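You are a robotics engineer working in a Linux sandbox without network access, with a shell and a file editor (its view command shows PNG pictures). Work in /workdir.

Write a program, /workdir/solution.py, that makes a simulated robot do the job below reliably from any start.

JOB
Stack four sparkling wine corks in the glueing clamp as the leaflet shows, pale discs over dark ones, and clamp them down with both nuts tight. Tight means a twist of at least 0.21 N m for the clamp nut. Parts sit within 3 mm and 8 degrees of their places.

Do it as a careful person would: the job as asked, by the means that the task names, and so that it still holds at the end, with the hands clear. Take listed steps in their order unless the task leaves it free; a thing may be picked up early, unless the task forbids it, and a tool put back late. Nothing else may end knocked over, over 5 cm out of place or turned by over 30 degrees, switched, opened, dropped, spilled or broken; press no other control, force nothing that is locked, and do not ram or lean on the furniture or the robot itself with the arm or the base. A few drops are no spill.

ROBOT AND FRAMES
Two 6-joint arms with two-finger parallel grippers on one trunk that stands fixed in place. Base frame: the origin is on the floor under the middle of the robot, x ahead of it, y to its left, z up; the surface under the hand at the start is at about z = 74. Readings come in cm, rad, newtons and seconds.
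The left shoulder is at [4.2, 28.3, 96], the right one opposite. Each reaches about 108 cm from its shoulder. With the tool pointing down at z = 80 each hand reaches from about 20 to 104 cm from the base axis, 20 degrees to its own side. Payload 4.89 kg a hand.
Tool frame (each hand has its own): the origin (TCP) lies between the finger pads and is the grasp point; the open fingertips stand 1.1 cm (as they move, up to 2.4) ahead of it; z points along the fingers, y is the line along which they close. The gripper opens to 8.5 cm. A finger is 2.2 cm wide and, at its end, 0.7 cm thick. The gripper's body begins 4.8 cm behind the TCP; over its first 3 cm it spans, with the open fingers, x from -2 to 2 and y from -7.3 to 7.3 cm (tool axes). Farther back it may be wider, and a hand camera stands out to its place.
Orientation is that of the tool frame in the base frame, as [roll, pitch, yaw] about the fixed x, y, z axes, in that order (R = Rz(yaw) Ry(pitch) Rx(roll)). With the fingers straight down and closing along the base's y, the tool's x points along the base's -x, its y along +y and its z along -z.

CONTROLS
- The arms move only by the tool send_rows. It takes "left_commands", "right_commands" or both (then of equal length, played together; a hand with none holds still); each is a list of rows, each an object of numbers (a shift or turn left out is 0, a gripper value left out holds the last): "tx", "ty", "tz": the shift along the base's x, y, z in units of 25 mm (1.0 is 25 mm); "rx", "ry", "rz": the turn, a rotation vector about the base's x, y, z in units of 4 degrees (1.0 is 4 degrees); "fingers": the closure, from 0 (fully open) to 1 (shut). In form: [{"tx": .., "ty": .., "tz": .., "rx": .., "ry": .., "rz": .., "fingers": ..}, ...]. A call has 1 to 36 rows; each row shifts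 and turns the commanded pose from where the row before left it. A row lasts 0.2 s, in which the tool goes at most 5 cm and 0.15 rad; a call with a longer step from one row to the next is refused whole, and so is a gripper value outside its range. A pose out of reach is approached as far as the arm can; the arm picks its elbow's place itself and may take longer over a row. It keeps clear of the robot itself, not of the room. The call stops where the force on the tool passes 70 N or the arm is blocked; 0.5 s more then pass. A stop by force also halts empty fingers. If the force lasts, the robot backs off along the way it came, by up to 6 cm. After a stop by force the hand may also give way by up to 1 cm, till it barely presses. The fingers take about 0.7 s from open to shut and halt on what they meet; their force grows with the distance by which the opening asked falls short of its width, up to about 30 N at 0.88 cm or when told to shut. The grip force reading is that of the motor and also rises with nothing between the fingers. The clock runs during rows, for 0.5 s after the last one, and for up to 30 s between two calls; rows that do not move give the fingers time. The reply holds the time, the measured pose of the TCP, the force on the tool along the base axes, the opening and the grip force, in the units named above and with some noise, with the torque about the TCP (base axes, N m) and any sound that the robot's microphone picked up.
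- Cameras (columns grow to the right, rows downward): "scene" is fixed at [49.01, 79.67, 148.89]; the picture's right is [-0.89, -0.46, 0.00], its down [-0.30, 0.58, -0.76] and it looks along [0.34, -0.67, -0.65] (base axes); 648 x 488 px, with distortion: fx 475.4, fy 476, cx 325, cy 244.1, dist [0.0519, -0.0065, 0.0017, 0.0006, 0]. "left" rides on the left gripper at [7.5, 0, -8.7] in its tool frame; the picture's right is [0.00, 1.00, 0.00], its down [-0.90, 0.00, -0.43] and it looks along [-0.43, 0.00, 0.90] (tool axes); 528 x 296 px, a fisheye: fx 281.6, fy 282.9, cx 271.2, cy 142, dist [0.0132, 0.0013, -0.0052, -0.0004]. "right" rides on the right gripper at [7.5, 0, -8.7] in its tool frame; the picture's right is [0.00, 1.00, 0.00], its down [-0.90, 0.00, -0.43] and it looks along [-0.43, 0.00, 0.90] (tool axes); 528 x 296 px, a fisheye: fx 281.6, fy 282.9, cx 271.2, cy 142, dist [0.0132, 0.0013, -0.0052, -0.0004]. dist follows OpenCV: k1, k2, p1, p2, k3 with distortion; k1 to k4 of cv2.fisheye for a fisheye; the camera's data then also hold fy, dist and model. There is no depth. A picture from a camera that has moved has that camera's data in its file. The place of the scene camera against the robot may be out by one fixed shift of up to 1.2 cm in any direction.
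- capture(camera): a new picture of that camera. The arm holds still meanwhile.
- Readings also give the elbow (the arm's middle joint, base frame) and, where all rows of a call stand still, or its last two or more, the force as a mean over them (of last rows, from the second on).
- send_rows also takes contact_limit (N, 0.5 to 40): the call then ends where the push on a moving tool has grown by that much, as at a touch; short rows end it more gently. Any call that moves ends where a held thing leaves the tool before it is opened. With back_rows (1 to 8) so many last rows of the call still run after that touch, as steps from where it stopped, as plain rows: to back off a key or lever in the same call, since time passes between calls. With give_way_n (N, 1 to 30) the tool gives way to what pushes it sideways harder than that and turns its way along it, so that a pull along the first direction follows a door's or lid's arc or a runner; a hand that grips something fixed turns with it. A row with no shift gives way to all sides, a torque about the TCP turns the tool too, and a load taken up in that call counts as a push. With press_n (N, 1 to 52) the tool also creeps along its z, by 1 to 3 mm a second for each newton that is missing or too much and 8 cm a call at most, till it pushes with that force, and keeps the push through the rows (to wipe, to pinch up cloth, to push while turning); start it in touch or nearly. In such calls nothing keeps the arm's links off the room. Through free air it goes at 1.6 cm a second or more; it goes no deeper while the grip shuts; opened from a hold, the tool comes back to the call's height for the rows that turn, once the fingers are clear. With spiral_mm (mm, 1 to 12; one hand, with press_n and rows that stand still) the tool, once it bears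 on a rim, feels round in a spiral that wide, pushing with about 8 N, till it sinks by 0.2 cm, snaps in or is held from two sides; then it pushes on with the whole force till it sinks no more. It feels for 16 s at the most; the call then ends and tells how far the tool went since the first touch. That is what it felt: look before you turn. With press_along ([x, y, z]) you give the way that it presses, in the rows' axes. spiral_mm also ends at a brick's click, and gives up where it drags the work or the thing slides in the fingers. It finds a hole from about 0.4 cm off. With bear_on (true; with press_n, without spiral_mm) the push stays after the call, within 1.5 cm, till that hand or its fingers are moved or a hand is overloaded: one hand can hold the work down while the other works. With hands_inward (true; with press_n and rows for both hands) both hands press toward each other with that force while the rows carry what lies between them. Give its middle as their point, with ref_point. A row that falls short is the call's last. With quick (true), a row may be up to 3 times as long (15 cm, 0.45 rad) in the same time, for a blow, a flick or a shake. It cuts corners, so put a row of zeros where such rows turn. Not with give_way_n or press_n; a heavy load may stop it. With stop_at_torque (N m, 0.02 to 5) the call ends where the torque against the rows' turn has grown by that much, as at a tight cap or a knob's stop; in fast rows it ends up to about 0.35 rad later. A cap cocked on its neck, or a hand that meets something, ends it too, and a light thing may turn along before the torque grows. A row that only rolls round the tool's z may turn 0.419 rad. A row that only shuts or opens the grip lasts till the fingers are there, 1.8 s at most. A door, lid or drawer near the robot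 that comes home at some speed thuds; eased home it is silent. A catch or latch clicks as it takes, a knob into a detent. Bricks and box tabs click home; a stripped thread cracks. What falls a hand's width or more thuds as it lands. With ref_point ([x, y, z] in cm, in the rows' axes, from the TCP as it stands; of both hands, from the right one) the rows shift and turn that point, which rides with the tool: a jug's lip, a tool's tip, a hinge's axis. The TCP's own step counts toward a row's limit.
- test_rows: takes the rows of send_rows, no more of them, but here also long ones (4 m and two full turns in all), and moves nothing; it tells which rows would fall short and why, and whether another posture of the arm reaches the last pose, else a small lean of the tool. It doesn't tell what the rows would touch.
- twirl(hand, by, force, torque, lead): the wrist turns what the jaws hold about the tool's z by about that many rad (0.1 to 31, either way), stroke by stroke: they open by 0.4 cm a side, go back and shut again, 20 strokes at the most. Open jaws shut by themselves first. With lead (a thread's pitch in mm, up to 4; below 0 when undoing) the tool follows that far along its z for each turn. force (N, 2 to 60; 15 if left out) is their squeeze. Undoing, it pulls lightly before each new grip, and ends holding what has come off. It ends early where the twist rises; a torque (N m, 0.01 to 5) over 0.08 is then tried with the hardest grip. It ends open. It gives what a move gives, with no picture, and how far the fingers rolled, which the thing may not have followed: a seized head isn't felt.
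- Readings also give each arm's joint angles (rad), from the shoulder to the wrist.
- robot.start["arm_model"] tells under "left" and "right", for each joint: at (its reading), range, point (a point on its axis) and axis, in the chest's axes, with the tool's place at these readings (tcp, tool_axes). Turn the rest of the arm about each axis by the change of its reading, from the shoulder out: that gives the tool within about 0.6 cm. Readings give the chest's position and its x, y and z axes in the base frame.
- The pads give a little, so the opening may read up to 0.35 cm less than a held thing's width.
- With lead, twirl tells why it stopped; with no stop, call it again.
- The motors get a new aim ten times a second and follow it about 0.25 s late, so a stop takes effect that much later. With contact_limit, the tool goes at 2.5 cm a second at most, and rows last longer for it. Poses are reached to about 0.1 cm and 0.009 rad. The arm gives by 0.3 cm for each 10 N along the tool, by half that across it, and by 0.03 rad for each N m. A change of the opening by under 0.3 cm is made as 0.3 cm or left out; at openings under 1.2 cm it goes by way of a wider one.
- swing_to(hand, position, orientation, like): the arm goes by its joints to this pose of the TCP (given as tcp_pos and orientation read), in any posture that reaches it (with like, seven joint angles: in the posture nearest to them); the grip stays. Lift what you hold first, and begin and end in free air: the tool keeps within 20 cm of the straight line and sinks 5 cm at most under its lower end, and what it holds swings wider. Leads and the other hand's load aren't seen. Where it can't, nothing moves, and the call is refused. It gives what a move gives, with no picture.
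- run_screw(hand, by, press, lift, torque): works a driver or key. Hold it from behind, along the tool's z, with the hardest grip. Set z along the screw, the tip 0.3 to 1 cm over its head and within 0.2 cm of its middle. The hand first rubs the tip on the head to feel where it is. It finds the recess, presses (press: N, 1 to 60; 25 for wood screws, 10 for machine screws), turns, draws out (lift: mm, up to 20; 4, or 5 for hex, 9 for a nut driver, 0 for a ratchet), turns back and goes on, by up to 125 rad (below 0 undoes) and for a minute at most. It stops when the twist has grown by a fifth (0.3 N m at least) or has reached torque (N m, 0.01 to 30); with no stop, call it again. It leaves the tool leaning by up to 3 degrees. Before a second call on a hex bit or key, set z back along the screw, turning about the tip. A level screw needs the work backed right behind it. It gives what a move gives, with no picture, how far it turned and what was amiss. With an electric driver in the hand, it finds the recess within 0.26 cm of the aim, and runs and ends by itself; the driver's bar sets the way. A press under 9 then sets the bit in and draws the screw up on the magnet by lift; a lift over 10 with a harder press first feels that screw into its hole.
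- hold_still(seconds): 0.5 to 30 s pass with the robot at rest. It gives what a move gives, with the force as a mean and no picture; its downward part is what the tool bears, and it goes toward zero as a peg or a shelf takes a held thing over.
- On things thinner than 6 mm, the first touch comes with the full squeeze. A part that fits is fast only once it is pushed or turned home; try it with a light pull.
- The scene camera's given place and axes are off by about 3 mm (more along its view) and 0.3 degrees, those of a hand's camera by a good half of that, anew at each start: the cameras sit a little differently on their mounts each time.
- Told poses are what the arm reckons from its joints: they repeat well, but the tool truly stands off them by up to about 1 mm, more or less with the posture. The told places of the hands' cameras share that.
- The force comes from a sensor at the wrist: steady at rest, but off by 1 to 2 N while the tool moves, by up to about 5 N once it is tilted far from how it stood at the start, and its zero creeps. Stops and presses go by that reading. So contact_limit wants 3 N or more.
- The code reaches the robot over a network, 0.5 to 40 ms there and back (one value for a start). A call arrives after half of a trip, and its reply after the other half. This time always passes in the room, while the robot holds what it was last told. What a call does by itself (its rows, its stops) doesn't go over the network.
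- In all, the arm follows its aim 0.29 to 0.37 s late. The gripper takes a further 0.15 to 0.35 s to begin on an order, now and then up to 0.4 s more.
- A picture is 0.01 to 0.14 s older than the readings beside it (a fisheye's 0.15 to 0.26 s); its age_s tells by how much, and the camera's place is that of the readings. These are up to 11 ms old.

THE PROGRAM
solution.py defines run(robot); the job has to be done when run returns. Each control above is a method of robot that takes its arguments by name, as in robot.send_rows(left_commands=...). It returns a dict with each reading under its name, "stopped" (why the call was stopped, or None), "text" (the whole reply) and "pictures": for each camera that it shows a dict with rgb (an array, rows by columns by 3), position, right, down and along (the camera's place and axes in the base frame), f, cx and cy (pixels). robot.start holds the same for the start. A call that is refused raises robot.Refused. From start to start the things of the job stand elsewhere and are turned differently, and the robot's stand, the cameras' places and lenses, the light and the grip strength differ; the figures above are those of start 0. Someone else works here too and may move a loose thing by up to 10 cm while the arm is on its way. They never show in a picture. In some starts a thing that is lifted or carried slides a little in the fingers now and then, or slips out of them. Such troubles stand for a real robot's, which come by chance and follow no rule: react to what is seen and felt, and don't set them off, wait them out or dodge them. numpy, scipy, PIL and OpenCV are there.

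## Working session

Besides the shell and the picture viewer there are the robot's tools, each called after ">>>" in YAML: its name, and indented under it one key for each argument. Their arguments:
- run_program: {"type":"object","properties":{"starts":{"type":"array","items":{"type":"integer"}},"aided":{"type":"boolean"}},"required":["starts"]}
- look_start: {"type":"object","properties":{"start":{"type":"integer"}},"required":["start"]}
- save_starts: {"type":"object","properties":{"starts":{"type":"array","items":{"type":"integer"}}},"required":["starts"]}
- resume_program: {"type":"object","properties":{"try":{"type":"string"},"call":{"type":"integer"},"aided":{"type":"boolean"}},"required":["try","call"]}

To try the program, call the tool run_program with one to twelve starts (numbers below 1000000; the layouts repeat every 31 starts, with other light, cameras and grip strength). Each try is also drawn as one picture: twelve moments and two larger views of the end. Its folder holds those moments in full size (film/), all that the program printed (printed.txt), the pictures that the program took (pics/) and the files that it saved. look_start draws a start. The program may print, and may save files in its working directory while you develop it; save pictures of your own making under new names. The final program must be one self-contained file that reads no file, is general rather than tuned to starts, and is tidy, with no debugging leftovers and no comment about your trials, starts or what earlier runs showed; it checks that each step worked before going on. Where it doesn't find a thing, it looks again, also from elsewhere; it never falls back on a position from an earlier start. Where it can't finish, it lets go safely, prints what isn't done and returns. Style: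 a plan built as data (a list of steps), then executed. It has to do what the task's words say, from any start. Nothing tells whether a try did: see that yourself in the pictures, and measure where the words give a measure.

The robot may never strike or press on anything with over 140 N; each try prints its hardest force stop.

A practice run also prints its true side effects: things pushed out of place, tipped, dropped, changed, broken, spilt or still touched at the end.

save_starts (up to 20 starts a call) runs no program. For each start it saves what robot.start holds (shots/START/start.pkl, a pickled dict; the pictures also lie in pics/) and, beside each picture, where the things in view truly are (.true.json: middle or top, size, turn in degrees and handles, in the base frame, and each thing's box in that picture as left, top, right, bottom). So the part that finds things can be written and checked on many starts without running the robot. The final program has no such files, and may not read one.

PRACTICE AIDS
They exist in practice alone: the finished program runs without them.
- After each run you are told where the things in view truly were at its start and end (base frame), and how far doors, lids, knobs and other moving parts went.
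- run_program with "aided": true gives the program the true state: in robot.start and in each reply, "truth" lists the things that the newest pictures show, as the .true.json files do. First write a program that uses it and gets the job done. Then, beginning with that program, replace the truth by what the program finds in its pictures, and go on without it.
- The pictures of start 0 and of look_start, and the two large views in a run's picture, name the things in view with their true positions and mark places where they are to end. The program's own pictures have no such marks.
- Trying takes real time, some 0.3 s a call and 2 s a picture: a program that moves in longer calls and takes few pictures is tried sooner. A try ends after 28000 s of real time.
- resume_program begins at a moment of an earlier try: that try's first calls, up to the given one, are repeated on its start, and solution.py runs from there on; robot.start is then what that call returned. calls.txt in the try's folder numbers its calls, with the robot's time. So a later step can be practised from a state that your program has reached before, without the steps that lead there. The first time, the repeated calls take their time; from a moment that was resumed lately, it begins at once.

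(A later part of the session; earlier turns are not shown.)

```bash
cd /workdir && cat src/h_plan*
```

```text
# ---------------------------------------------------------------- planning grasps

LEANS = (0, 10, -10, 20, -20, 27, -27, 34, -34, 41, -41, 44, 47)
RIGHTING_LEANS = (-56, -45, -30, -15, 0, 15, 30, 45)
ALL_YAWS = tuple(range(0, 360, 10))
LOOK_RISE = 6.0
STUD_WIDTH = 0.8
STUD_RISE = 7.5
NUT_RISE = 2.5
RELAY_COST = 100.0

# Rolls and heights from which a camera looks at one part, to learn how it sits on its mount.
CALIBRATION_LOOKS = ((-120, 8.0), (0, 8.0), (120, 8.0), (60, 15.0))


@dataclass(eq=False)
class Site:
    """A thing where it is to be taken or left: from how high, at which yaws, and what is no obstacle then."""
    thing: object
    rise: float
    yaws: tuple
    without: tuple
    floor: float = -np.inf
    aside: float = 0.0

    def pose(self, yaw, lean):
        """The grasp here with the yaw that is nearest to this one."""
        if self.yaws is not ALL_YAWS:
            yaw += min((wrap(suited - yaw) for suited in self.yaws), key=abs)
        return grasp(self.thing, yaw, lean, self.floor).shifted(self.aside * heading(self.thing.yaw))


def table_site(thing):
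    yaws = (thing.yaw, thing.yaw + 180) if thing.has_yaw else ALL_YAWS
    floor = TABLE + SLAB_SIZE["disc tray"][2] if thing.foot == PEDESTAL_TOP else thing.foot
    return Site(thing, LOOK_RISE, yaws, (thing,), floor)


def fallen_sites(part):
    """Ways to grip a fallen part, the surest first: square to it, with a deep bite, and at its middle."""
    site = table_site(part)
    for yaws, bite, aside in itertools.product((site.yaws, ALL_YAWS), BITES, (0.0, 0.8)):
        yield replace(site, yaws=yaws, floor=part.middle[2] - bite - 0.1, aside=aside)


def righting_turns(part, yaw):
    """The changes of lean that stand a fallen part up, if it is gripped at this yaw; none if that is by its ends."""
    sign = round(heading(yaw - part.yaw)[0]) if part.has_yaw else 1
    return [sign * tilt for tilt in ((part.tilt,) if part.kind == "pad" else (part.tilt, part.tilt - 180))]


def clamp_site(base, kind, along):
    """The fingers close across the base, so that they pass between the pins."""
    thing = seated(base, kind, along)
    mouth = STUD_TOP if kind in ("bar", "nut") else PIN_TOP
    yaws = ALL_YAWS if kind == "nut" else (base.yaw, base.yaw + 180)
    return Site(thing, mouth + MOUTH_GAP - thing.foot, yaws, (along,))


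def stud_pinch(base, along, yaw, lean):
    """Low enough not to tip the base, and high enough for the stud's end to clear the palm."""
    return pinch(at_height(base.point(along), STUD_TOP - 5.2), STUD_TOP - 6.6, STUD_WIDTH, yaw, lean)


def nut_pinch(base, along, yaw):
    return pinch(at_height(base.point(along), STUD_TOP), SEAT["nut"] + 0.25, 2 * RADIUS, yaw, 0.0)


def gauge_pinch(base, along, height, yaw, lean):
    """The lower corners of the fingertips come down to this height, on either side of this place."""
    return pinch(at_height(base.point(along), height + 0.5 * heading(abs(lean))[1]), height, 2 * RADIUS, yaw, lean)


def slide_cost(change):
    return math.hypot(*change[:2]) + 0.15 * abs(change[2])


@dataclass(eq=False)
class StudHold:
    hand: Hand
    along: float
    pose: Pose


@dataclass(eq=False)
class Transfer:
    hand: Hand
    source: Site
    pick: Pose
    target: Site
    place: Pose
    cost: float


class Planner:
    """Finds hands and poses for the bench as it is now. After setbacks it varies its choices."""

    def __init__(self, bench, hands, setbacks=0, margin=MARGINS[0]):
        self.bench, self.hands = bench, hands
        self.relief = lru_cache(None)(lambda *without: Relief(bench, without, margin))
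        self.grasps = lru_cache(None)(self.find_grasps)
        self.whim = partial(np.random.default_rng(setbacks).uniform, 0.0, 8.0 * setbacks)

    def clear(self, hand, pose, rise, width, relief):
        """Whether the open hand can come down to this pose from so high."""
        shape = hand_points(width + GRIP_PLAY)
        return all(hand.arm.room(pose.shifted(z=z), relief, shape) >= 0 for z in (rise, 0.0))

    def find_grasps(self, hand, site, lean):
        poses = (hand.arm.unwound(site.pose(yaw, lean)) for yaw in site.yaws)
        relief = self.relief(*site.without)
        return [pose for pose in poses if self.clear(hand, pose, site.rise, grip_width(site.thing, pose.yaw), relief)]

    def strains(self, hand, site, lean):
        """The grasps at this site, each with a cost for being near the arm's limits."""
        return [(pose, 5.0 * max(1.5 - hand.arm.slack(pose.shifted(z=site.rise)), 0.0)
                 + max(abs(hand.arm.roll(pose)) - 120, 0) / 8 + self.whim()) for pose in self.grasps(hand, site, lean)]

    def direct(self, source, target, leans=LEANS):
        """The best way to take the thing straight to the target. It stays level, as the lean is kept."""
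        found = []
        for lean, hand in itertools.product(leans, self.hands):
            if found and abs(lean) > min(transfer.cost for transfer in found):
                break
            places, cost = self.strains(hand, target, lean), abs(lean) + self.whim()
            picks = self.strains(hand, source, lean) if places else ()
            for (pick, first), (place, second) in itertools.product(picks, places):
                strain = first + second + abs(pick.yaw - place.yaw) / 30
                found.append(Transfer(hand, source, pick, target, place, cost + strain))
        return min(found, key=lambda transfer: transfer.cost, default=None)

    def free_sites(self, thing, goal, keep_off=()):
        """Sites for the thing with room all round, those on the way to the goal first."""
        relief = Relief(self.bench, (thing,))
        for slab in keep_off:
            relief.add_slab(slab)
        if "disc" in thing.kind and not thing.tilt:
            for xy in sorted(self.bench.pedestals(), key=lambda xy: distance(xy, goal)):
                if all(distance(xy, part.xy) > 3.5 for part in self.bench.parts):
                    yield table_site(Part(thing.kind, at_height(xy, PEDESTAL_TOP)))
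        taken = grown(relief.heights, 5.0 if thing.tilt else 2.5) > TABLE
        grid, (near, far) = GRID[::10, ::10][~taken[::10, ::10]], self.bench.rim
        for xy in sorted(grid, key=lambda xy: distance(xy, thing.xy) / 2 + distance(xy, goal)):
            spots = ([replace(thing, xy=xy, yaw=thing.yaw + turn) for turn in range(0, 180, 30)]
                     if thing.kind == "bar" else [replace(thing, p=at_height(xy, TABLE))])
            for spot in spots:
                body = spot.body()[:, :2]
                if not taken[cells(body)].any() and ((body > near + 3.0) & (body < far - 3.0)).all():
                    yield table_site(spot)

    def relay(self, source, goal, onward, keep_off=()):
        """A transfer to a free site from which it can go on; onward tells the cost of that."""
        best = None
        leans = [lean for lean in LEANS if any(self.grasps(hand, source, lean) for hand in self.hands)]
        for site in itertools.islice(self.free_sites(source.thing, goal, keep_off), 120):
            site = replace(site, without=source.without)
            second = onward(site)
            first = second is not None and self.direct(source, site, leans)
            if first:
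                first.cost += second + 25.0 * ("disc" in site.thing.kind and site.thing.foot == TABLE)
                best = min(best or first, first, key=lambda transfer: transfer.cost)
                if first.cost < 25.0:
                    break
        if best is None:
            raise Trouble(f"the {source.thing.kind} is out of reach")
        return best

    def next_transfer(self, things, targets):
        """The next transfer for the first target, with the things shared out among all targets."""
        sources = [table_site(thing) for thing in things]
        offers = [[self.direct(source, target) for source in sources] for target in targets]
        costs = [[(offer.cost if offer else RELAY_COST) + distance(source.thing.xy, target.thing.xy) ** 2 / 500
                  for offer, source in zip(row, sources)] for row, target in zip(offers, targets)]
        chosen = dict(zip(*optimize.linear_sum_assignment(costs))).get(0, np.argmin(costs[0]))

        def onward(site):
            transfer = self.direct(site, targets[0])
            return transfer and transfer.cost

        return offers[0][chosen] or self.relay(sources[chosen], targets[0].thing.xy, onward)

    def landing(self, hand, thing, lean, yaw):
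        """A free site where the hand can leave the thing with this lean, and its pose there, near this yaw."""
        goal = hand.arm.shoulder[:2] * [0.0, 0.4] + [80.0, 0.0]
        for site in itertools.islice(self.free_sites(thing, goal), 80):
            site = site if thing.kind == "bar" else replace(site, yaws=ALL_YAWS)
            places = [(pose, cost + abs(pose.yaw - yaw) / 30) for pose, cost in self.strains(hand, site, lean)]
            if places:
                return site, min(places, key=lambda place: place[1])[0]
        return None

    def righting(self, part):
        """A transfer to a free site, on which the lean changes so that the part comes upright, or nearly."""
        for source in fallen_sites(part):
            options = []
            for hand, lean in itertools.product(self.hands, RIGHTING_LEANS):
                for pick, strain in self.strains(hand, source, lean):
                    strain += 2 * abs(wrap(pick.yaw - part.yaw, 90)) * part.has_yaw
                    for turn, end in itertools.product(righting_turns(part, pick.yaw), RIGHTING_LEANS):
                        options.append((strain + abs(lean + turn - end) + (abs(lean) + abs(end)) / 4, hand, pick, end))
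            for _, hand, pick, end in sorted(options, key=lambda option: option[0])[:40]:
                landing = self.landing(hand, part, end, pick.yaw)
                if landing:
                    return Transfer(hand, source, pick, *landing, 0.0)
        raise Trouble(f"the fallen {part.kind} is out of reach")

    def gauge(self, along, height):
        """A hand and a pose in which its fingers can feel across the clamp at this place."""
        for lean, hand, turn in itertools.product(LEANS, self.hands, (0, 180)):
            pose = gauge_pinch(self.bench.base, along, height, self.bench.base.yaw + turn, lean)
            if self.clear(hand, pose, STUD_TOP + MOUTH_GAP - height, GAUGE_OPENING - GRIP_PLAY, self.relief(along)):
                return hand, pose
        raise Trouble("the clamp is out of reach")

    def probe(self, along):
        """A hand and a pose in which its shut fingers come down on the pad of this cage."""
        xy = self.bench.base.point(along)
        for lean, hand in itertools.product((0, 10, 20), self.hands):
            pose = poke(xy, SEAT["bar"], hand.arm.facing(xy), lean)
            if self.clear(hand, pose, STUD_TOP + MOUTH_GAP - SEAT["bar"], 0.0, self.relief(along)):
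                return hand, pose
        raise Trouble("the clamp is out of reach")

    def nut_pose(self, base, along):
        """The hand that best reaches this stud from straight above, and its pose there."""
        poses = {hand: nut_pinch(base, along, hand.arm.facing(base.point(along))) for hand in self.hands}
        hand = max(self.hands, key=lambda hand: hand.arm.slack(poses[hand]))
        return hand, poses[hand]

    def nut_slack(self, base):
        return min(hand.arm.slack(pose.shifted(z=NUT_RISE)) for hand, pose in (self.nut_pose(base, s) for s in STUDS))

    def stud_holds(self, way, cleared):
        """The hands, each with a stud, a yaw and a lean, that can slide the base along this way.

        One hand will do where the base trails behind its stud, if the fingers close along the pull.
        """
        def holds(hand, along):
            for lean, turn in itertools.product((0, 12, 22, 30, 37, 43), (0, 20, -20, 40, -40, 65, -65, 90, -90)):
                yaw = hand.arm.facing(way[0].point(along)) + turn
                poses = [stud_pinch(base, along, yaw + base.yaw - way[0].yaw, lean) for base in (way[0], way[-1])]
                if all(self.clear(hand, pose, STUD_RISE, STUD_WIDTH, relief)
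                       for pose, relief in zip(poses, reliefs[along])):
                    yield StudHold(hand, along, poses[0])

        after = copy.copy(self.bench)
        after.slabs = {**after.slabs, "base": way[-1]}
        reliefs = {along: [Relief(bench, (along, *cleared)) for bench in (self.bench, after)] for along in STUDS}
        pairs = [pair for studs in (STUDS, STUDS[::-1])
                 for pair in itertools.product(*(itertools.islice(holds(*both), 8) for both in zip(self.hands, studs)))]
        for one, other in sorted(pairs, key=lambda pair: pair[0].pose.lean + pair[1].pose.lean):
            relief = Relief(self.bench, (other.along, *cleared)).add_arm(one.hand.arm, one.pose)
            if self.clear(other.hand, other.pose, STUD_RISE, STUD_WIDTH, relief):
                return [one, other]
        for hand, along in itertools.product(self.hands, STUDS):
            trail = way[-1].point(-along) - way[0].point(-along)
            ahead, aside = way[len(way) // 2].local(way[len(way) // 2].xy + trail)
            pull = bearing(way[-1].point(along) - way[0].point(along))
            for hold in holds(hand, along) if ahead * along > 0 and abs(aside) < 0.8 else ():
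                if abs(wrap(hold.pose.yaw + 90 - pull, 180)) < 25:
                    return [hold]
        return None

    def base_ways(self):
        """Ways of the base that bring both studs within reach, short ones first, each with what lies in it."""
        base = self.bench.base
        movable = [thing for thing in (*self.bench.parts, *self.bench.loose("bar")) if thing.foot == TABLE]
        barred = (grown(Relief(self.bench, (base, *movable)).heights, 1.0) > TABLE) & (base.outside(GRID) > 0.4)
        changes = [(*shift, turn) for shift in square(18.0, 1.0).reshape(-1, 2) for turn in range(-24, 25, 4)]
        for change in sorted(changes, key=slide_cost):
            way = base.way_to(base.moved(np.array(change)), 8)
            if self.nut_slack(way[-1]) < 1.5 or way[-1].body()[:, 0].min() < self.bench.rim[0, 0] + 2.0:
                continue
            if not any(barred[cells(slab.body())].any() for slab in way):
                gaps = {thing: [slab.outside(thing.body()[:, :2]).min() for slab in way] for thing in movable}
                blocking = [thing for thing in movable if min(gaps[thing][1:]) < min(1.5, gaps[thing][0] - 0.05)]
                clearing = sum(12.0 if thing.kind == "bar" else 5.0 for thing in blocking)
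                yield slide_cost(change) + clearing, way, blocking

    def base_move(self):
        """The best way for the base, what has to be cleared from it, and how the hands hold the studs."""
        for _, way, blocking in sorted(itertools.islice(self.base_ways(), 300), key=lambda option: option[0]):
            holds = self.stud_holds(way, blocking)
            if holds:
                return way, blocking, holds
        raise Trouble("there is no room to bring the clamp within reach")

    def calibration(self, hand):
        """Poses round a part of cork, which does not glint, and the parts that they show."""
        def near(part):
            return [other for other in corks if distance(other.xy, part.xy) < 9.0]

        corks = [part for part in self.bench.parts if part.kind not in SHINY]
        shape = hand_points(2 * RADIUS + GRIP_PLAY)
        costs = {part: distance(part.xy, hand.arm.shoulder) - 4 * len(near(part)) + 2 * self.whim() for part in corks}
        for part in sorted(corks, key=costs.get):
            poses = [Pose(at_height(part.xy, part.top + rise), hand.arm.facing(part.p) + roll)
                     for roll, rise in CALIBRATION_LOOKS]
            if all(hand.arm.room(pose, self.relief(), shape, True) >= 0.5 for pose in poses):
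                return poses, near(part)
        raise Trouble(f"the {hand.side} hand has nothing to look at")

    def close_looks(self, part):
        """The nearer hand, and poses from which it sees the part from several sides."""
        hand = min(self.hands, key=lambda hand: distance(part.xy, hand.arm.shoulder))
        options = sorted(itertools.product((16, 19, 23, 28), (0, 15, 30, 42), (0, 25, -25, 50, -50)),
                         key=lambda option: 3 * option[0] + option[1] / 2 + abs(option[2]) / 2)
        poses = []
        for yaw in hand.arm.facing(part.p) + np.array([-100, 0, 100]):
            tried = (aimed(part.middle, gap, yaw + turn, lean) for gap, lean, turn in options)
            poses += itertools.islice((pose for pose in tried if pose.p[2] > part.top + 3.0 and hand.arm.room(
                pose, self.relief(), hand_points(FULL_OPENING), True) >= 1.0), 1)
        return hand, poses

    def slab_look(self, hand, slab):
        """A pose from which the hand sees the whole slab, as nearly from its side as may be."""
        middle, shape = at_height(slab.xy, slab.top), hand.shape(None if hand.held else FULL_OPENING)
        options = itertools.product((25, 29, 34, 40), (0, 12, 25, 38), (0, 20, -20, 40, -40), (90, -90))
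        for gap, lean, turn, side in sorted(options, key=lambda o: 2 * o[0] + o[1] / 2 + abs(o[2]) / 2):
            pose = hand.arm.unwound(aimed(middle, gap, slab.yaw + side + turn, lean))
            if abs(hand.arm.roll(pose)) < 125 and hand.arm.room(pose, self.relief(), shape, True) >= 0.3:
                return pose
        raise Trouble(f"the {hand.side} hand cannot get a look at the {slab.kind}")
```

```bash
cd /workdir && cat src/i_job*
```

```text
# ---------------------------------------------------------------- the job

PARK = {"left": Pose(np.array([42.0, 46.0, 102.0])), "right": Pose(np.array([38.0, -27.0, 102.0]))}

# Rounds of places (x, y, yaw, lean) from which the hands look over the table.
SURVEY_HEIGHT = TABLE + 23.0
SURVEYS = ({"left": [(70, 46, 0, 0), (85, 37, 0, 10), (83, 15, 0, 10), (70, 6, 0, 0)],
            "right": [(80, -8, 0, 10), (84, -27, 0, 10), (70, -22, 0, 0)]},
           {"left": [(76, 54, 15, 0), (88, 48, -20, 5), (76, 26, -10, 0), (86, 4, 15, 5)],
            "right": [(66, -8, 10, 0), (86, -18, 20, 5), (76, -31, -15, 0)]})

# The fingertips reach past a disc and may land on the stack, so that the disc falls the last bit.
DISC_DROP = 0.55
PITCH = 0.125

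# The twist that is asked of a nut, in N m, by how often it has not been reached. Weak fingers slip at less.
TIGHT_TORQUES = (0.3, 0.3, 0.3, 0.3, 0.27, 0.25, 0.25, *[0.23] * 6)


class Job:
    """The actions of which the plan is made. Each raises Trouble where it finds that it has not worked."""

    def __init__(self, robot):
        readings = dict(robot.start)
        self.hands = [Hand(robot, side, readings) for side in PARK]
        self.bench = Bench()
        self.setbacks = 0

    def planner(self, margin=MARGINS[0]):
        return Planner(self.bench, self.hands, self.setbacks, margin)

    def planned(self, method, *arguments):
        """What this method of the planner finds, with less room to spare if it must be."""
        with contextlib.suppress(Trouble):
            return method(self.planner(), *arguments)
        return method(self.planner(MARGINS[1]), *arguments)

    def go(self, hand, pose, opening=None):
        """Takes the hand to this pose, with the other one out of its way."""
        relief = Relief(self.bench)
        for other in self.hands:
            if other is not hand and np.linalg.norm(other.pose.p - PARK[other.side].p) > 1.0:
                other.travel(PARK[other.side], relief)
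        hand.travel(pose, relief, opening)

    def park(self):
        for hand in self.hands:
            hand.travel(PARK[hand.side], Relief(self.bench))

    # Looking

    def survey(self):
        """Looks over the table, and closer and again from elsewhere if something is missing."""
        views = []
        for stations in SURVEYS:
            for hand in self.hands:
                hand.base = None
                for x, y, yaw, lean in stations[hand.side]:
                    self.go(hand, Pose(np.array([x, y, SURVEY_HEIGHT]), yaw, lean), FULL_OPENING)
                    views.append(hand.look())
            self.bench.survey(views)
            lacking = [kind for kind in self.bench.missing() if kind in SLAB_SIZE]
            if self.bench.missing() and not lacking:
                self.hunt(views)
            note("survey", self.bench.missing())
            if not self.bench.missing():
                return
        if lacking:
            raise Trouble(f"the {lacking[0]} is not to be seen")

    def inspect(self, suspect):
        """Looks from several sides at what may be a missing part; tells what it is and how sure that is."""
        hand, poses = self.planner().close_looks(suspect)
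        views = []
        for pose in poses:
            self.go(hand, pose, FULL_OPENING)
            views.append(hand.look(self.bench.mounted()))
        found = self.bench.identify(views, suspect.xy) if views else (suspect, 0.0)
        note("inspect", suspect.kind, suspect.xy, "->", found[0].kind, found[0].p, found[0].tilt, found[0].yaw, found[1])
        return found

    def hunt(self, views):
        """Takes the suspects for the missing parts that they look like from close by, the surest first."""
        found = []
        for suspect in self.bench.suspects(views):
            seen = any(distance(suspect.xy, part.xy) < 1.0 for part, _ in found)
            if len(found) < 8 and not seen and suspect.kind in self.bench.missing() and self.bench.is_free(suspect.xy):
                found.append(self.inspect(suspect))
                if found[-1][1] > 0.56:
                    self.bench.admit(found[-1][0])
        for part, sureness in sorted(found, key=lambda pair: -pair[1]):
            if sureness > (0.36 if part.kind in SHINY else 0.48):
                self.bench.admit(part)

    def calibrate(self, number):
        """Learns how the camera sits on its mount, by looking at the same parts from all round."""
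        hand = self.hands[number]
        poses, parts = self.planner().calibration(hand)
        views = []
        for pose in poses:
            self.go(hand, pose, 2 * RADIUS + GRIP_PLAY)
            views.append(hand.look())
        parts = [search(views, part, 1.0)[0] for part in parts]
        _, share, error = adjust(views, parts, (8, 4, 2, 2), 3.0, np.zeros(6))
        note("calibrated", hand.side, share, error)
        if share < 0.5:
            raise Trouble(f"the {hand.side} camera's pictures do not agree")
        hand.mount_error = error

    def slab_seen(self, hand, slab, reaches, leeway):
        """The slab as the hand sees it from where it is now."""
        seen, share = fit([hand.look(self.bench.mounted())], slab, reaches, leeway)
        note("slab", slab.kind, 1 + (leeway < 1), share, seen.xy, seen.yaw, seen.xy - slab.xy)
        if share < 0.3:
            raise Trouble(f"the {slab.kind} is not where it was")
        return seen

    def sight(self, hand, kind):
        """Looks at the whole slab from its side."""
        self.go(hand, self.planner().slab_look(hand, self.bench.slabs[kind]), FULL_OPENING)
        self.bench.add(self.slab_seen(hand, self.bench.slabs[kind], (10, 5, 3, 2), 3.0))
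        return self.bench.slabs[kind]

    def sight_base(self, hand):
        hand.base = hand.base or self.sight(hand, "base")

    def slab_below(self, hand, slab, along):
        """The slab, shifted so that this place along it is where the hand sees it from close above."""
        seen = self.slab_seen(hand, slab, (6, 3, 2), 0.15)
        return replace(slab, xy=slab.xy + seen.point(along) - slab.point(along))

    @staticmethod
    def part_below(hand, part):
        """The part as the hand sees it from close above."""
        views = [hand.look()]
        seen, sureness = search(views, part, 1.25)
        seen, share = fit(views, seen, (3, 2))
        note("part", part.kind, sureness, tint_match(views, seen), share, seen.xy - part.xy)
        if sureness < 0.42 or share < 0.3 or not tint_match(views, seen):
            raise Trouble(f"the {part.kind} is not where it was")
        return seen

    # Carrying

    def take(self, transfer):
        hand, site, thing = transfer.hand, transfer.source, transfer.source.thing
        bar = thing.kind == "bar" and self.sight(hand, "bar")
        self.go(hand, transfer.pick.shifted(z=site.rise), grip_width(thing, transfer.pick.yaw) + GRIP_PLAY)
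        self.bench.remove(thing)
        self.bench.doubted.append(thing)
        seen = self.slab_below(hand, bar, 0.0) if bar else thing if thing.tilt else self.part_below(hand, thing)
        site = replace(site, thing=seen)
        pick = site.pose(transfer.pick.yaw, transfer.pick.lean)
        if hand.feel(pick, seen.top - seen.foot + 1.0) > 0.35:
            raise Trouble(f"the fingers met something on their way down to the {thing.kind}")
        hand.hold(seen)
        self.bench.doubted.pop()
        hand.origin = site, pick
        hand.move(pick.shifted(z=site.rise))

    def set_down(self, hand, site, pose):
        """Leaves what the hand holds at a free site."""
        self.go(hand, pose.shifted(z=site.rise))
        hand.feel(hand.placing(site.thing, pose), 2.0)
        hand.release()
        hand.rise(site.rise)

    def shift(self, transfer):
        """Takes a thing to a free site; one that had fallen over is looked at anew."""
        self.take(transfer)
        self.set_down(transfer.hand, transfer.target, transfer.place)
        thing = transfer.target.thing
        if thing.tilt:
            thing, sureness = self.inspect(thing)
            if sureness < 0.33:
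                raise Trouble(f"the {thing.kind} has rolled away")
        self.bench.add(thing)

    def fetch(self, kind, places):
        """Takes up a thing for the first of these places in the clamp, by way of free sites if need be."""
        for _ in range(6):
            things = self.bench.loose(kind)
            upright, fallen = ([thing for thing in things if bool(thing.tilt) == tipped] for tipped in (False, True))
            if not things:
                raise Trouble(f"no loose {kind} is to be seen")
            if fallen and (not upright or self.setbacks > 2):
                self.shift(self.planned(Planner.righting, fallen[self.setbacks % len(fallen)]))
                continue
            targets = [clamp_site(self.bench.base, kind, along) for along in places]
            transfer = self.planned(Planner.next_transfer, upright, targets)
            if transfer.target is targets[0]:
                self.sight_base(transfer.hand)
                if kind == "bar":
                    # In the hand it hides the base, so the close look has to come first.
                    transfer.hand.base = self.hover(transfer, 0.0)
                self.take(transfer)
                return transfer
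            self.shift(transfer)
        raise Trouble(f"the {kind} cannot be brought to the clamp")

    def hover(self, transfer, along):
        """Takes the hand over its place in the clamp; gives the base as it is seen from there."""
        hand = transfer.hand
        self.go(hand, transfer.place.shifted(z=transfer.target.rise), None if hand.held else FULL_OPENING)
        return hand.base if isinstance(hand.held, Slab) else self.slab_below(hand, hand.base, along)

    def insert(self, transfer, along):
        """Lowers what the hand holds onto its seat, and lets go of it there."""
        hand, kind = transfer.hand, transfer.target.thing.kind
        site = clamp_site(self.hover(transfer, along), kind, along)
        pose = hand.placing(site.thing, site.pose(transfer.place.yaw, transfer.place.lean))
        short = hand.feel(pose, site.rise - 0.9)
        note("short", short)
        if "disc" in kind:
            pose = pose.shifted(z=DISC_DROP)
        if hand.pose.p[2] - pose.p[2] > 0.3:
            short = hand.work_in(pose)
            note("spiral", short, np.array(self.bench.base.local(hand.pose.p[:2])) - self.bench.base.local(pose.p[:2]))
            if short > 0.85:
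                raise Trouble(f"the {kind} does not go in")
        if abs(hand.width - GRIP[kind][0]) > 0.45:
            raise Trouble(f"the {kind} has turned in the fingers")
        hand.release()
        hand.rise(site.rise)

    def gauge(self, along, height):
        """Shuts a hand part way across the clamp, just above this height; tells which, and whether it met a part."""
        hand, pose = self.planner().gauge(along, height + 0.25)
        rise = STUD_TOP + MOUTH_GAP - height
        self.sight_base(hand)
        self.go(hand, pose.shifted(z=rise), GAUGE_OPENING)
        pose = gauge_pinch(self.slab_below(hand, hand.base, along), along, height + 0.25, pose.yaw, pose.lean)
        if hand.feel(pose, rise - 0.5) > 0.3:
            raise Trouble("something lies on the clamp")
        hand.grip(2 * RADIUS - 0.5)
        note("gauge", along, height, hand.width)
        return hand, hand.width > 2 * RADIUS - 0.3

    def clear_off(self, kind, along, height):
        """Takes away what has fallen onto this place of the clamp, above this height."""
        hand, met = self.gauge(along, height)
        if not met:
            hand.back_out()
            return
        base, pose = self.bench.base, hand.pose
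        thing = (replace(base, kind=kind) if kind == "bar" else Part("body", at_height(base.point(along), TABLE), 90))
        hand.origin = self.planner().landing(hand, thing, round(pose.lean), pose.yaw)
        if hand.origin:
            hand.grip(0.0)
            hand.carry(replace(thing, foot=height) if kind == "bar" else replace(thing, p=at_height(thing.xy, height)))
        raise Trouble("a part has fallen onto the clamp")

    def sits(self, kind, along):
        """Whether a thing of this kind has come to sit in its place after all."""
        seat = seated(self.bench.base, kind, along)
        self.clear_off(kind, along, seat.foot + (seat.size[2] if kind == "bar" else RIMS[kind][0][1]) + 0.1)
        hand, met = self.gauge(along, seat.foot + (kind == "body"))
        hand.back_out()
        return met

    def press_stack(self, along):
        """Presses on the pad, and so feels whether all under it is there and lies flat; takes off one that jams."""
        hand, pose = self.planner().probe(along)
        self.sight_base(hand)
        self.go(hand, pose.shifted(z=STUD_TOP + MOUTH_GAP - SEAT["bar"]), 0.0)
        boss = self.slab_below(hand, hand.base, along).point(along)
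        excess = hand.touch(poke(boss, SEAT["bar"], pose.yaw, pose.lean), 1.0, 10.0)
        hand.lift(STUD_TOP + MOUTH_GAP)
        note("stack", hand.side, pose.lean, excess)
        if excess > 0.3:
            self.clear_off("pad", along, SEAT["pad"])
        if abs(excess) > 0.3:
            raise Trouble("the stack is not of the right height")

    def install(self, kind, along):
        """Puts a thing of this kind into its cage or onto its studs."""
        if not (self.setbacks and self.sits(kind, along)):
            for place in self.bench.comb_places() if self.setbacks % 3 == 2 else ():
                self.clear_off(kind, *place)
            self.insert(self.fetch(kind, [place for place in PLACES[kind] if place <= along]), along)
        if kind == "pad":
            self.press_stack(along)
        self.bench.installed(kind, along)

    # The clamp

    def bring_within_reach(self):
        """Slides the base by its studs till each can be reached from straight above."""
        for hand in self.hands:
            hand.base = None
        if self.planner().nut_slack(self.bench.base) >= 0.0:
            return
        way, blocking, holds = self.planner().base_move()
        note("base move", way[-1].xy - way[0].xy, way[-1].yaw - way[0].yaw, blocking, [(h.along, h.pose.lean) for h in holds])
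        for thing in blocking:
            self.shift(self.planned(Planner.relay, table_site(thing), thing.xy, lambda site: 0.0, way))
        hands = [hold.hand for hold in holds]
        for hand in hands:
            self.sight_base(hand)
        self.park()
        for hold in holds:
            hand, along, pose = hold.hand, hold.along, hold.pose
            hand.travel(pose.shifted(z=STUD_RISE), Relief(self.bench), STUD_WIDTH + GRIP_PLAY)
            base = self.slab_below(hand, hand.base, along)
            if hand.feel(stud_pinch(base, along, pose.yaw, pose.lean), STUD_RISE - 0.5) > 0.5:
                raise Trouble("the fingers met something on their way down the stud")
        for hand in hands:
            hand.grip(0.0)
        slide(hands, self.bench.base, way[-1])
        self.bench.slabs["base"] = way[-1]
        for hand in hands:
            hand.release()
        for hand in hands:
            hand.rise(STUD_RISE)
        self.survey()
        if self.planner().nut_slack(self.bench.base) < 0.0:
            raise Trouble("the clamp is still too far off")

    def over_nut(self, along, opening):
        hand, pose = self.planner().nut_pose(self.bench.base, along)
        self.sight_base(hand)
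        self.go(hand, pose.shifted(z=NUT_RISE), opening)
        return hand, nut_pinch(self.slab_below(hand, hand.base, along), along, pose.yaw)

    def turn_nut(self, along, angle, torque):
        """Turns the nut on by at most this angle in rad; tells whether the twist rose to this torque."""
        hand, pose = self.over_nut(along, 2 * RADIUS + GRIP_PLAY)
        if hand.feel(pose.shifted(z=PITCH * angle / math.tau), NUT_RISE - 0.5) > 0.35:
            raise Trouble("the fingers do not get round the nut")
        stopped = hand.call("twirl", hand=hand.side, by=angle, lead=10 * PITCH, torque=torque)
        hand.rise(NUT_RISE)
        return bool(stopped) and "torque asked for" in stopped

    def gap_under_nut(self, along):
        """Feels how far the nut stands above the bar."""
        hand, pose = self.over_nut(along, 0.0)
        nut = 0.7 + hand.touch(poke(pose.p[:2], SEAT["nut"] + HEIGHT["nut"] + 0.7, pose.yaw), 1.0)
        inward = self.bench.base.point(along - math.copysign(3.5, along))
        hand.move(hand.pose.shifted(inward - pose.p[:2]))
        bar = hand.touch(poke(inward, SEAT["nut"], pose.yaw), 0.8)
        hand.rise(1.5)
        note("gap", along, nut, bar, nut - bar)
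        if abs(bar) > 0.55:
            raise Trouble("the bar does not lie on the pads")
        return nut - bar

    def run_nut_down(self, along):
        """Stops just short of the bar, which one nut alone would lever off the far stacks."""
        for _ in range(7):
            gap = self.gap_under_nut(along)
            if gap < 0.08:
                return
            self.turn_nut(along, min(math.tau * (gap - 0.03) / PITCH, 14.5), TIGHT_TORQUES[0])
        raise Trouble("the nut does not run down its thread")

    def tighten(self):
        """Turns the nuts by turns, till each has twice held against the twist."""
        outcomes = {along: [] for along in STUDS}
        while any(held.count(True) < 2 for held in outcomes.values()):
            for along, held in outcomes.items():
                if held.count(False) == len(TIGHT_TORQUES):
                    raise Trouble("a nut does not come tight")
                if held.count(True) < 3:
                    held.append(self.turn_nut(along, 2.5, TIGHT_TORQUES[held.count(False)]))

    # After trouble

    def let_go(self):
        """Puts back what a hand holds, and lifts the open hands clear of the clamp."""
        for hand in self.hands:
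            if not hand.held and hand.pose.p[2] < STUD_TOP + 4.0:
                hand.release(min(hand.width + GRIP_PLAY, GAUGE_OPENING))
            hand.lift(STUD_TOP + 4.0)
            if hand.held:
                self.set_down(hand, *hand.origin)

    def recover(self):
        self.let_go()
        self.survey()


# ---------------------------------------------------------------- the plan

@dataclass
class Step:
    words: str
    action: object
    arguments: tuple = ()


STUD_ORDER = tuple(enumerate(PLACES["nut"], 1))
PLAN = [
    Step("find the clamp and the parts", Job.survey),
    *(Step(f"calibrate the {side} camera", Job.calibrate, (number,)) for number, side in enumerate(PARK)),
    Step("bring the clamp within reach", Job.bring_within_reach),
    *(Step(f"put a {kind} into cage {number}", Job.install, (kind, along))
      for kind in ("body", "dark disc", "pale disc", "pad") for number, along in enumerate(PLACES[kind], 1)),
    Step("keep the clamp within reach", Job.bring_within_reach),
    Step("lay the bar on the pads", Job.install, ("bar", 0.0)),
    *(Step(f"set a nut on stud {number}", Job.install, ("nut", along)) for number, along in STUD_ORDER),
    *(Step(f"run nut {number} down", Job.run_nut_down, (along,)) for number, along in STUD_ORDER),
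    Step("tighten both nuts", Job.tighten),
    Step("take the hands clear", Job.park),
]
ATTEMPTS = 8


def perform(job, step, troubles):
    """Does the step, looking again and trying anew after trouble; tells whether it worked."""
    for attempt in range(ATTEMPTS):
        try:
            job.setbacks = attempt
            if attempt:
                job.recover()
            step.action(job, *step.arguments)
            return True
        except troubles as trouble:
            print(f"{step.words}: {trouble}")
    return False


def run(robot):
    job, troubles = Job(robot), (Trouble, robot.Refused)
    for number, step in enumerate(PLAN):
        if not perform(job, step, troubles):
            with contextlib.suppress(*troubles):
                job.let_go()
                job.park()
            print("Not done: " + "; ".join(step.words for step in PLAN[number:]))
            return
    print("Done: four corks are stacked and both nuts are tight.")
```

```bash
cd /workdir && cat src/e_survey* 
```

```text
# ---------------------------------------------------------------- the table from above

CELL = 0.25
CORNER = np.array([52.0, -62.0])
GRID = CORNER + CELL * np.stack(np.meshgrid(np.arange(273), np.arange(545), indexing="ij"), -1)
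FAR_ROWS = slice(-24, None)
TALL = TABLE + 60.0
LEAFLET_SLOPE = 4.0
COUNT = {"body": 4, "dark disc": 4, "pale disc": 4, "pad": 4, "nut": 2}

# For each kind's upper face, the bounds of its warmth, its greenness and the one less the other.
TINT_BOUNDS = {"body": ((0.06, 0.4), (-0.08, 0.09), (0.05, 0.4)),
               "dark disc": ((0.11, 0.4), (-0.1, 0.03), (0.2, 0.5)),
               "pale disc": ((0.01, 0.22), (-0.02, 0.07), (-0.02, 0.15)),
               "pad": ((-0.08, 0.14), (-0.1, 0.03), (-0.08, 0.22)),
               "nut": ((0.08, 0.7), (0.05, 0.3), (0.0, 0.5))}


def cells(xy):
    """The indices of the grid's cells nearest to these points."""
    index = np.rint((np.asarray(xy)[..., :2] - CORNER) / CELL).astype(int)
    return np.clip(index[..., 0], 0, GRID.shape[0] - 1), np.clip(index[..., 1], 0, GRID.shape[1] - 1)


def round_kernel(radius):
    return (np.linalg.norm(square(radius, CELL), axis=-1) <= radius + 1e-6).astype(np.uint8)


def chart(views, heights):
    """The colours of the grid's cells at these heights, from the views that show them best."""
    points = at_height(GRID, heights)
    total, weight = 0.0, 0.0
    for view in views:
        colour, clear = view.colours(points)
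        share = clear * view.detail(points) ** 2 * (1.05 - ramp(colour.max(-1), 235.0, 254.0))
        total, weight = total + colour * share[..., None], weight + share
    return ((total + 1.0) / (weight + 0.01)[..., None]).astype(np.float32)


def slab_likeness(colours):
    """How much each cell of a chart looks like each of the slabs, and like the bare table."""
    warmth, green, _ = tints(colours)
    blue = warmth < -0.04
    green -= np.median(green[blue])
    bare = ramp(warmth / np.median(warmth[blue]), 0.2, 0.5) * (1.0 - ramp(green, 0.04, 0.08))
    return {"base": ramp(green, 0.03, 0.08) * (1.0 - ramp(warmth, 0.14, 0.22)),
            "bar": ramp(warmth, 0.0, 0.08) * (1.0 - ramp(green, 0.1, 0.16)),
            "cork tray": ramp(warmth, 0.1, 0.2) * ramp(green, 0.06, 0.12),
            "disc tray": (1.0 - bare) * (1.0 - ramp(green, 0.02, 0.06))}, bare


def match_slab(kind, likeness, bare):
    """The slab that covers the most of its colour and has the most bare table round it."""
    patch = square(17.0, 2 * CELL)
    best = (-1.0, None)
    for yaw in range(0, 180, 4):
        outside = Slab(kind, np.zeros(2), yaw).outside(patch)
        score = sum(cv2.filter2D(np.float32(image[::2, ::2]), -1, np.float32(mask / mask.sum()),
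                                 borderType=cv2.BORDER_CONSTANT)
                    for image, mask in ((likeness, outside < 0), (bare, np.abs(outside - 1.0) < 0.7))) - 1.0
        place = np.unravel_index(score.argmax(), score.shape)
        best = max(best, (score[place], Slab(kind, GRID[::2, ::2][place], yaw)), key=lambda pair: pair[0])
    return best[1] if best[0] > 0.35 else None


def tint_match(views, part):
    """How well the colour of the part's upper face suits its kind, from 0 to 1.

    Glints only make it paler, so the view that shows it warmest counts.
    """
    face = part.on_axis(RIMS[part.kind][0][1]) + 0.95 * part.spokes(16)
    face = face if part.tilt < 60 else part.middle + at_height(circle(0.4, 16), 0.0)
    warmth, green, _ = max(tuple(np.median(tints(view.colours(face)[0]), axis=1)) for view in views)
    bounded = zip((warmth, green, warmth - green), TINT_BOUNDS[part.kind])
    return max(1.0 - sum(max(low - value, value - high, 0.0) for value, (low, high) in bounded) / 0.08, 0.0)


def best_views(views, point, count):
    """The views that show the surroundings of this point best."""
    clear = [view for view in views if view.colours(point + at_height(circle(1.6, 8), 0.0))[1].mean() > 0.7]
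    return sorted(clear, key=lambda view: -view.detail(point))[:count]


def at_home(part):
    """Whether the part stands on what its kind is laid out on."""
    return part.foot == (PEDESTAL_TOP if "disc" in part.kind else CORK_TRAY_FLOOR if part.kind == "body" else TABLE)


def features(colour):
    warmth, green, bright = tints(colour)
    return np.dstack([warmth, green, 0.25 * np.log(bright + 1.0)]).astype(np.float32)


def peaks(strength, least):
    """The cells where the strength has a peak, the highest first."""
    found = (strength > least) & (strength == cv2.dilate(strength, round_kernel(1.5)))
    return GRID[found][np.argsort(-strength[found])]


def rings(colours):
    """The cells of a chart round which an edge runs at a part's radius, the clearest first."""
    slopes = np.stack([cv2.Sobel(np.sqrt(colours + 10.0), cv2.CV_32F, i, 1 - i, scale=1 / 8) for i in (0, 1)], -1)
    total = 0.0
    for out in circle(1.0, 16):
        across, along = (np.linalg.norm(slopes @ np.float32(way), axis=-1) for way in (out, out[::-1] * [1, -1]))
        strength = np.maximum(across - along, 0.0)
        total = total + ndimage.shift(strength / (strength + 0.15), -RADIUS / CELL * out, order=1)
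    return peaks(total / 16, 0.3)


def changes(earlier_views, views):
    """The cells where a patch of a part's size differs from how it looked earlier from the same places."""
    points, total, weight = at_height(GRID, TABLE + 1.8), np.zeros(GRID.shape[:2]), 1e-3
    for earlier, view in zip(earlier_views, views):
        earlier.mount(view.mount_error)
        (before, was_clear), (now, clear) = earlier.colours(points), view.colours(points)
        before, now, clear = features(before), features(now), clear & was_clear
        now -= np.median((now - before)[clear], axis=0)
        beyond = now - np.clip(now, cv2.erode(before, None), cv2.dilate(before, None))
        share = clear * view.detail(points) ** 2
        total, weight = total + share * np.linalg.norm(beyond, axis=-1), weight + share
    return peaks(cv2.GaussianBlur(np.float32(total / weight), (0, 0), 0.9 / CELL), 0.012)


class Bench:
    """What is known of the table and the things on it."""

    def __init__(self):
        self.slabs = {}
        self.parts = []
        self.likely = []
        self.doubted = []
        self.last_complete = [], []
        self.stacks = [[] for _ in CAGES]
        self.bar_on = False
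        self.nuts_on = []
        self.rim = np.array([[60.0, -50.0], [98.0, 66.0]])
        self.fixed = np.where((GRID[..., 0] > 98.0) | (GRID[..., 1] < -50.0), TALL, STUD_TOP)

    @property
    def base(self):
        return self.slabs["base"]

    def wanted(self, kind):
        """How many parts of this kind are not in the clamp yet."""
        return COUNT[kind] - (len(self.nuts_on) if kind == "nut" else sum(kind in stack for stack in self.stacks))

    def mounted(self):
        """The things that are in the clamp."""
        things = [seated(self.base, kind, along) for along, stack in zip(CAGES, self.stacks) for kind in stack]
        return things + [seated(self.base, "bar", 0.0)] * self.bar_on

    def comb_places(self):
        """The places along the clamp, and the heights, above which nothing wide should sit."""
        tops = [SEAT[stack[-1]] + RIMS[stack[-1]][0][1] if stack else SEAT["body"] + 1.0 for stack in self.stacks]
        over = SEAT["nut"] if self.bar_on else max(PIN_TOP - 0.4, *tops)
        return ([(along, over) for along in np.linspace(CAGES[0], CAGES[-1], 7)]
                + [(along, top) for along, top in zip(CAGES, tops) if top < PIN_TOP - 0.5])

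    def pedestals(self):
        if "disc tray" not in self.slabs:
            return np.zeros((0, 2))
        return self.slabs["disc tray"].point(np.repeat(CAGES, 2), np.tile([-3.2, 3.2], 4))

    def floor(self, kind, xy):
        """The height that a part of this kind stands on at these points."""
        floor = np.full(np.shape(xy)[:-1], TABLE)
        for slab in self.slabs.values():
            if slab.foot == TABLE:
                floor[slab.outside(xy) < -0.5] = CORK_TRAY_FLOOR if slab.kind == "cork tray" else slab.top
        for pedestal in self.pedestals() if "disc" in kind else ():
            floor[np.linalg.norm(xy - pedestal, axis=-1) < 1.3] = PEDESTAL_TOP
        return floor

    def survey(self, views):
        """Finds the table's edges and the things on it in these views; parts only where they are expected."""
        likeness, bare = slab_likeness(chart(views, TABLE + 0.8))
        found = {kind: match_slab(kind, likeness[kind], bare) for kind in SLAB_SIZE}
        if self.bar_on:
            likeness = slab_likeness(chart(views, SEAT["nut"]))[0]["bar"]
            bar = match_slab("bar", likeness, 1.0 - likeness)
            found.update(bar=None, base=bar and replace(bar, kind="base"))
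        known, self.slabs = self.slabs, {}
        for slab in filter(None, found.values()):
            slab.yaw += 180 * round((known.get(slab.kind, slab).yaw - slab.yaw) / 180)
            self.add(fit(best_views(views, at_height(slab.xy, TABLE), 3), slab, (6, 3, 2))[0])
        self.find_fixtures(bare > 0.5)
        self.likely = [pair for kind in filter(self.wanted, COUNT) for pair in self.candidates(views, kind)]
        trusted = self.knows if known else at_home
        self.parts = self.share_out([(sureness, part) for sureness, part in self.likely if trusted(part)])
        if not self.missing():
            self.last_complete = views, [part.xy for part in self.parts]

    def find_fixtures(self, bare):
        """The table's edges, the rack beyond its right one and the tall things at its back."""
        for slab in self.slabs.values():
            bare = bare | (slab.outside(GRID) < 1.0)
        within = [np.flatnonzero(bare[part].mean(axis) > 0.6)[[0, -1]]
                  for part, axis in ((np.s_[:, 80:-80], 1), (np.s_[60:160], 0))]
        self.rim = CORNER + CELL * np.array(within).T
        on_table = ((GRID > self.rim[0] + 1.0) & (GRID < [np.inf, self.rim[1, 1] - 1.0])).all(-1)
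        covered = cv2.morphologyEx(np.uint8(~bare & on_table), cv2.MORPH_CLOSE, round_kernel(0.75))
        bulky = cv2.morphologyEx(covered, cv2.MORPH_OPEN, round_kernel(2.5))
        labels = ndimage.label(bulky)[0]
        tall = np.isin(labels, labels[FAR_ROWS]) & (labels > 0)
        depth = CELL * np.maximum.accumulate(cv2.dilate(np.uint8(tall), round_kernel(0.5)), axis=0).cumsum(0)
        self.fixed = np.where(GRID[..., 1] < self.rim[0, 1] - 0.5, TALL, TABLE + LEAFLET_SLOPE * depth)

    def may_lie(self, xy):
        """Whether a loose part could be at this point."""
        in_cage = "base" in self.slabs and min(distance(xy, cage) for cage in self.base.point(CAGES)) < 2.5
        on_table = self.rim[0, 0] < xy[0] and xy[1] < self.rim[1, 1] and self.fixed[cells(xy)] == TABLE
        return on_table and not in_cage

    def knows(self, part):
        return any(known.kind == part.kind and not known.tilt and distance(known.xy, part.xy) < 1.0
                   for known in self.parts)

    def candidates(self, views, kind):
        """All that looks like an upright part of this kind, each with how sure that is."""
        floor = self.floor(kind, GRID)
        for xy in itertools.islice(filter(self.may_lie, rings(chart(views, floor + RIMS[kind][0][1]))), 60):
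            part = Part(kind, at_height(xy, floor[cells(xy)]))
            near = best_views(views, part.p, 3)
            if near and tint_match(near, part):
                part, sureness = search(near, part, 1.25)
                sureness *= tint_match(near, part)
                if sureness > 0.4 and self.may_lie(part.xy):
                    yield sureness, part

    def share_out(self, found):
        """Gives each part that is not in the clamp a place of its own, with the greatest merit in all."""
        places = []
        for merit, part in sorted(found, key=lambda pair: -pair[0]):
            same = next((place for place in places if distance(part.xy, place[0][1].xy) < 2.5), None)
            places.append([(merit, part)]) if same is None else same.append((merit, part))
        offers = [[next((pair for pair in place if pair[1].kind == kind), (0.0, None)) for place in places]
                  for kind in COUNT for _ in range(self.wanted(kind))]
        merits = np.array([[merit for merit, _ in row] for row in offers], ndmin=2)
        chosen = zip(*optimize.linear_sum_assignment(merits, maximize=True))
        return [offers[row][column][1] for row, column in chosen if merits[row, column]]

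    def rest_poses(self, xy):
        """The ways in which a missing part can lie about here."""
        for kind in filter(COUNT.get, self.missing()):
            for floor in np.unique(self.floor(kind, xy + square(1.5, 0.5))):
                for tilt in (0,) if floor == PEDESTAL_TOP else (0, *REST_TILTS[kind]):
                    yaws = range(0, 180, 15) if tilt == 90 else range(0, 360, 20 if tilt > 90 else 30)
                    yield from (Part(kind, at_height(xy, floor), tilt, yaw) for yaw in (yaws if tilt % 180 else (0,)))

    def doubts(self, part):
        """How often the hand has come in vain for a part that was thought to lie so."""
        return sum(distance(other.xy, part.xy) < 1.5 and other.tilt == part.tilt for other in self.doubted)

    def identify(self, views, xy):
        """The missing part, lying about here, that suits the views best, and how sure that is."""
        def rated(part, within, step):
            part, sureness = search(views, part, within, step)
            return part, sureness * tint_match(views, part) * self.has_room(part)

        def merit(pair):
            return pair[1] + 0.03 * (not pair[0].tilt) - 0.08 * self.doubts(pair[0])

        rough = sorted((rated(part, 1.5, 0.3) for part in self.rest_poses(xy)), key=merit)[-8:]
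        return max((rated(fit(views, part, (4, 2))[0], 0.125, 0.125) for part, _ in rough), key=merit)

    def is_free(self, xy):
        return self.may_lie(xy) and all(distance(xy, part.xy) > 1.5 for part in self.parts)

    def has_room(self, part):
        """Whether the part can lie so, for all the known things."""
        least = 0.0 if part.foot == PEDESTAL_TOP else 0.8 if "disc" in part.kind else 1.8
        return (self.is_free(part.xy) and all(distance(xy, part.xy) >= least for xy in self.pedestals())
                and (part.foot > TABLE or all(slab.outside(part.xy) > -0.3 for slab in self.slabs.values())))

    def suspects(self, views):
        """What may be a missing part, the likeliest first.

        It is where one was, or where none showed earlier; if the earlier views may have misled, anywhere.
        """
        earlier_views, places = self.last_complete
        if self.doubted or not earlier_views:
            places = places + [part.xy for _, part in self.likely if part.kind in self.missing()]
        found = []
        changed = [xy for xy in changes(earlier_views, views) if all(distance(xy, place) > 1.0 for place in places)]
        for xy in filter(self.is_free, places + changed):
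            near, earlier = (best_views(some, at_height(xy, TABLE + 1.0), 3) for some in (views, earlier_views))
            if near:
                part, sureness = self.identify(near, xy)
                fresh = any(distance(part.xy, place) < 3.0 for place in places)
                if sureness > max(0.3, 0.0 if fresh else search(earlier, part, 0.25)[1] + 0.08):
                    found.append((sureness - 0.1 * self.doubts(part), part))
        return [part for _, part in sorted(found, key=lambda pair: -pair[0])]

    def admit(self, part):
        if part.kind in self.missing() and self.has_room(part):
            self.add(part)

    def loose(self, kind):
        return [thing for thing in (*self.parts, *self.slabs.values()) if thing.kind == kind]

    def missing(self):
        """The kinds of which too few have been found."""
        needed = {**dict.fromkeys(SLAB_SIZE, 1), "bar": int(not self.bar_on)}
        needed.update({kind: self.wanted(kind) for kind in COUNT})
        return [kind for kind, count in needed.items() if len(self.loose(kind)) < count]

    def add(self, thing):
        if thing.kind in SLAB_SIZE:
            self.slabs[thing.kind] = thing
        else:
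            self.parts.append(thing)

    def remove(self, thing):
        self.slabs.pop(thing.kind, None)
        self.parts = [part for part in self.parts if part is not thing]

    def installed(self, kind, along):
        if kind == "bar":
            self.bar_on = True
        elif kind == "nut":
            self.nuts_on.append(along)
        else:
            self.stacks[CAGES.index(along)].append(kind)
```

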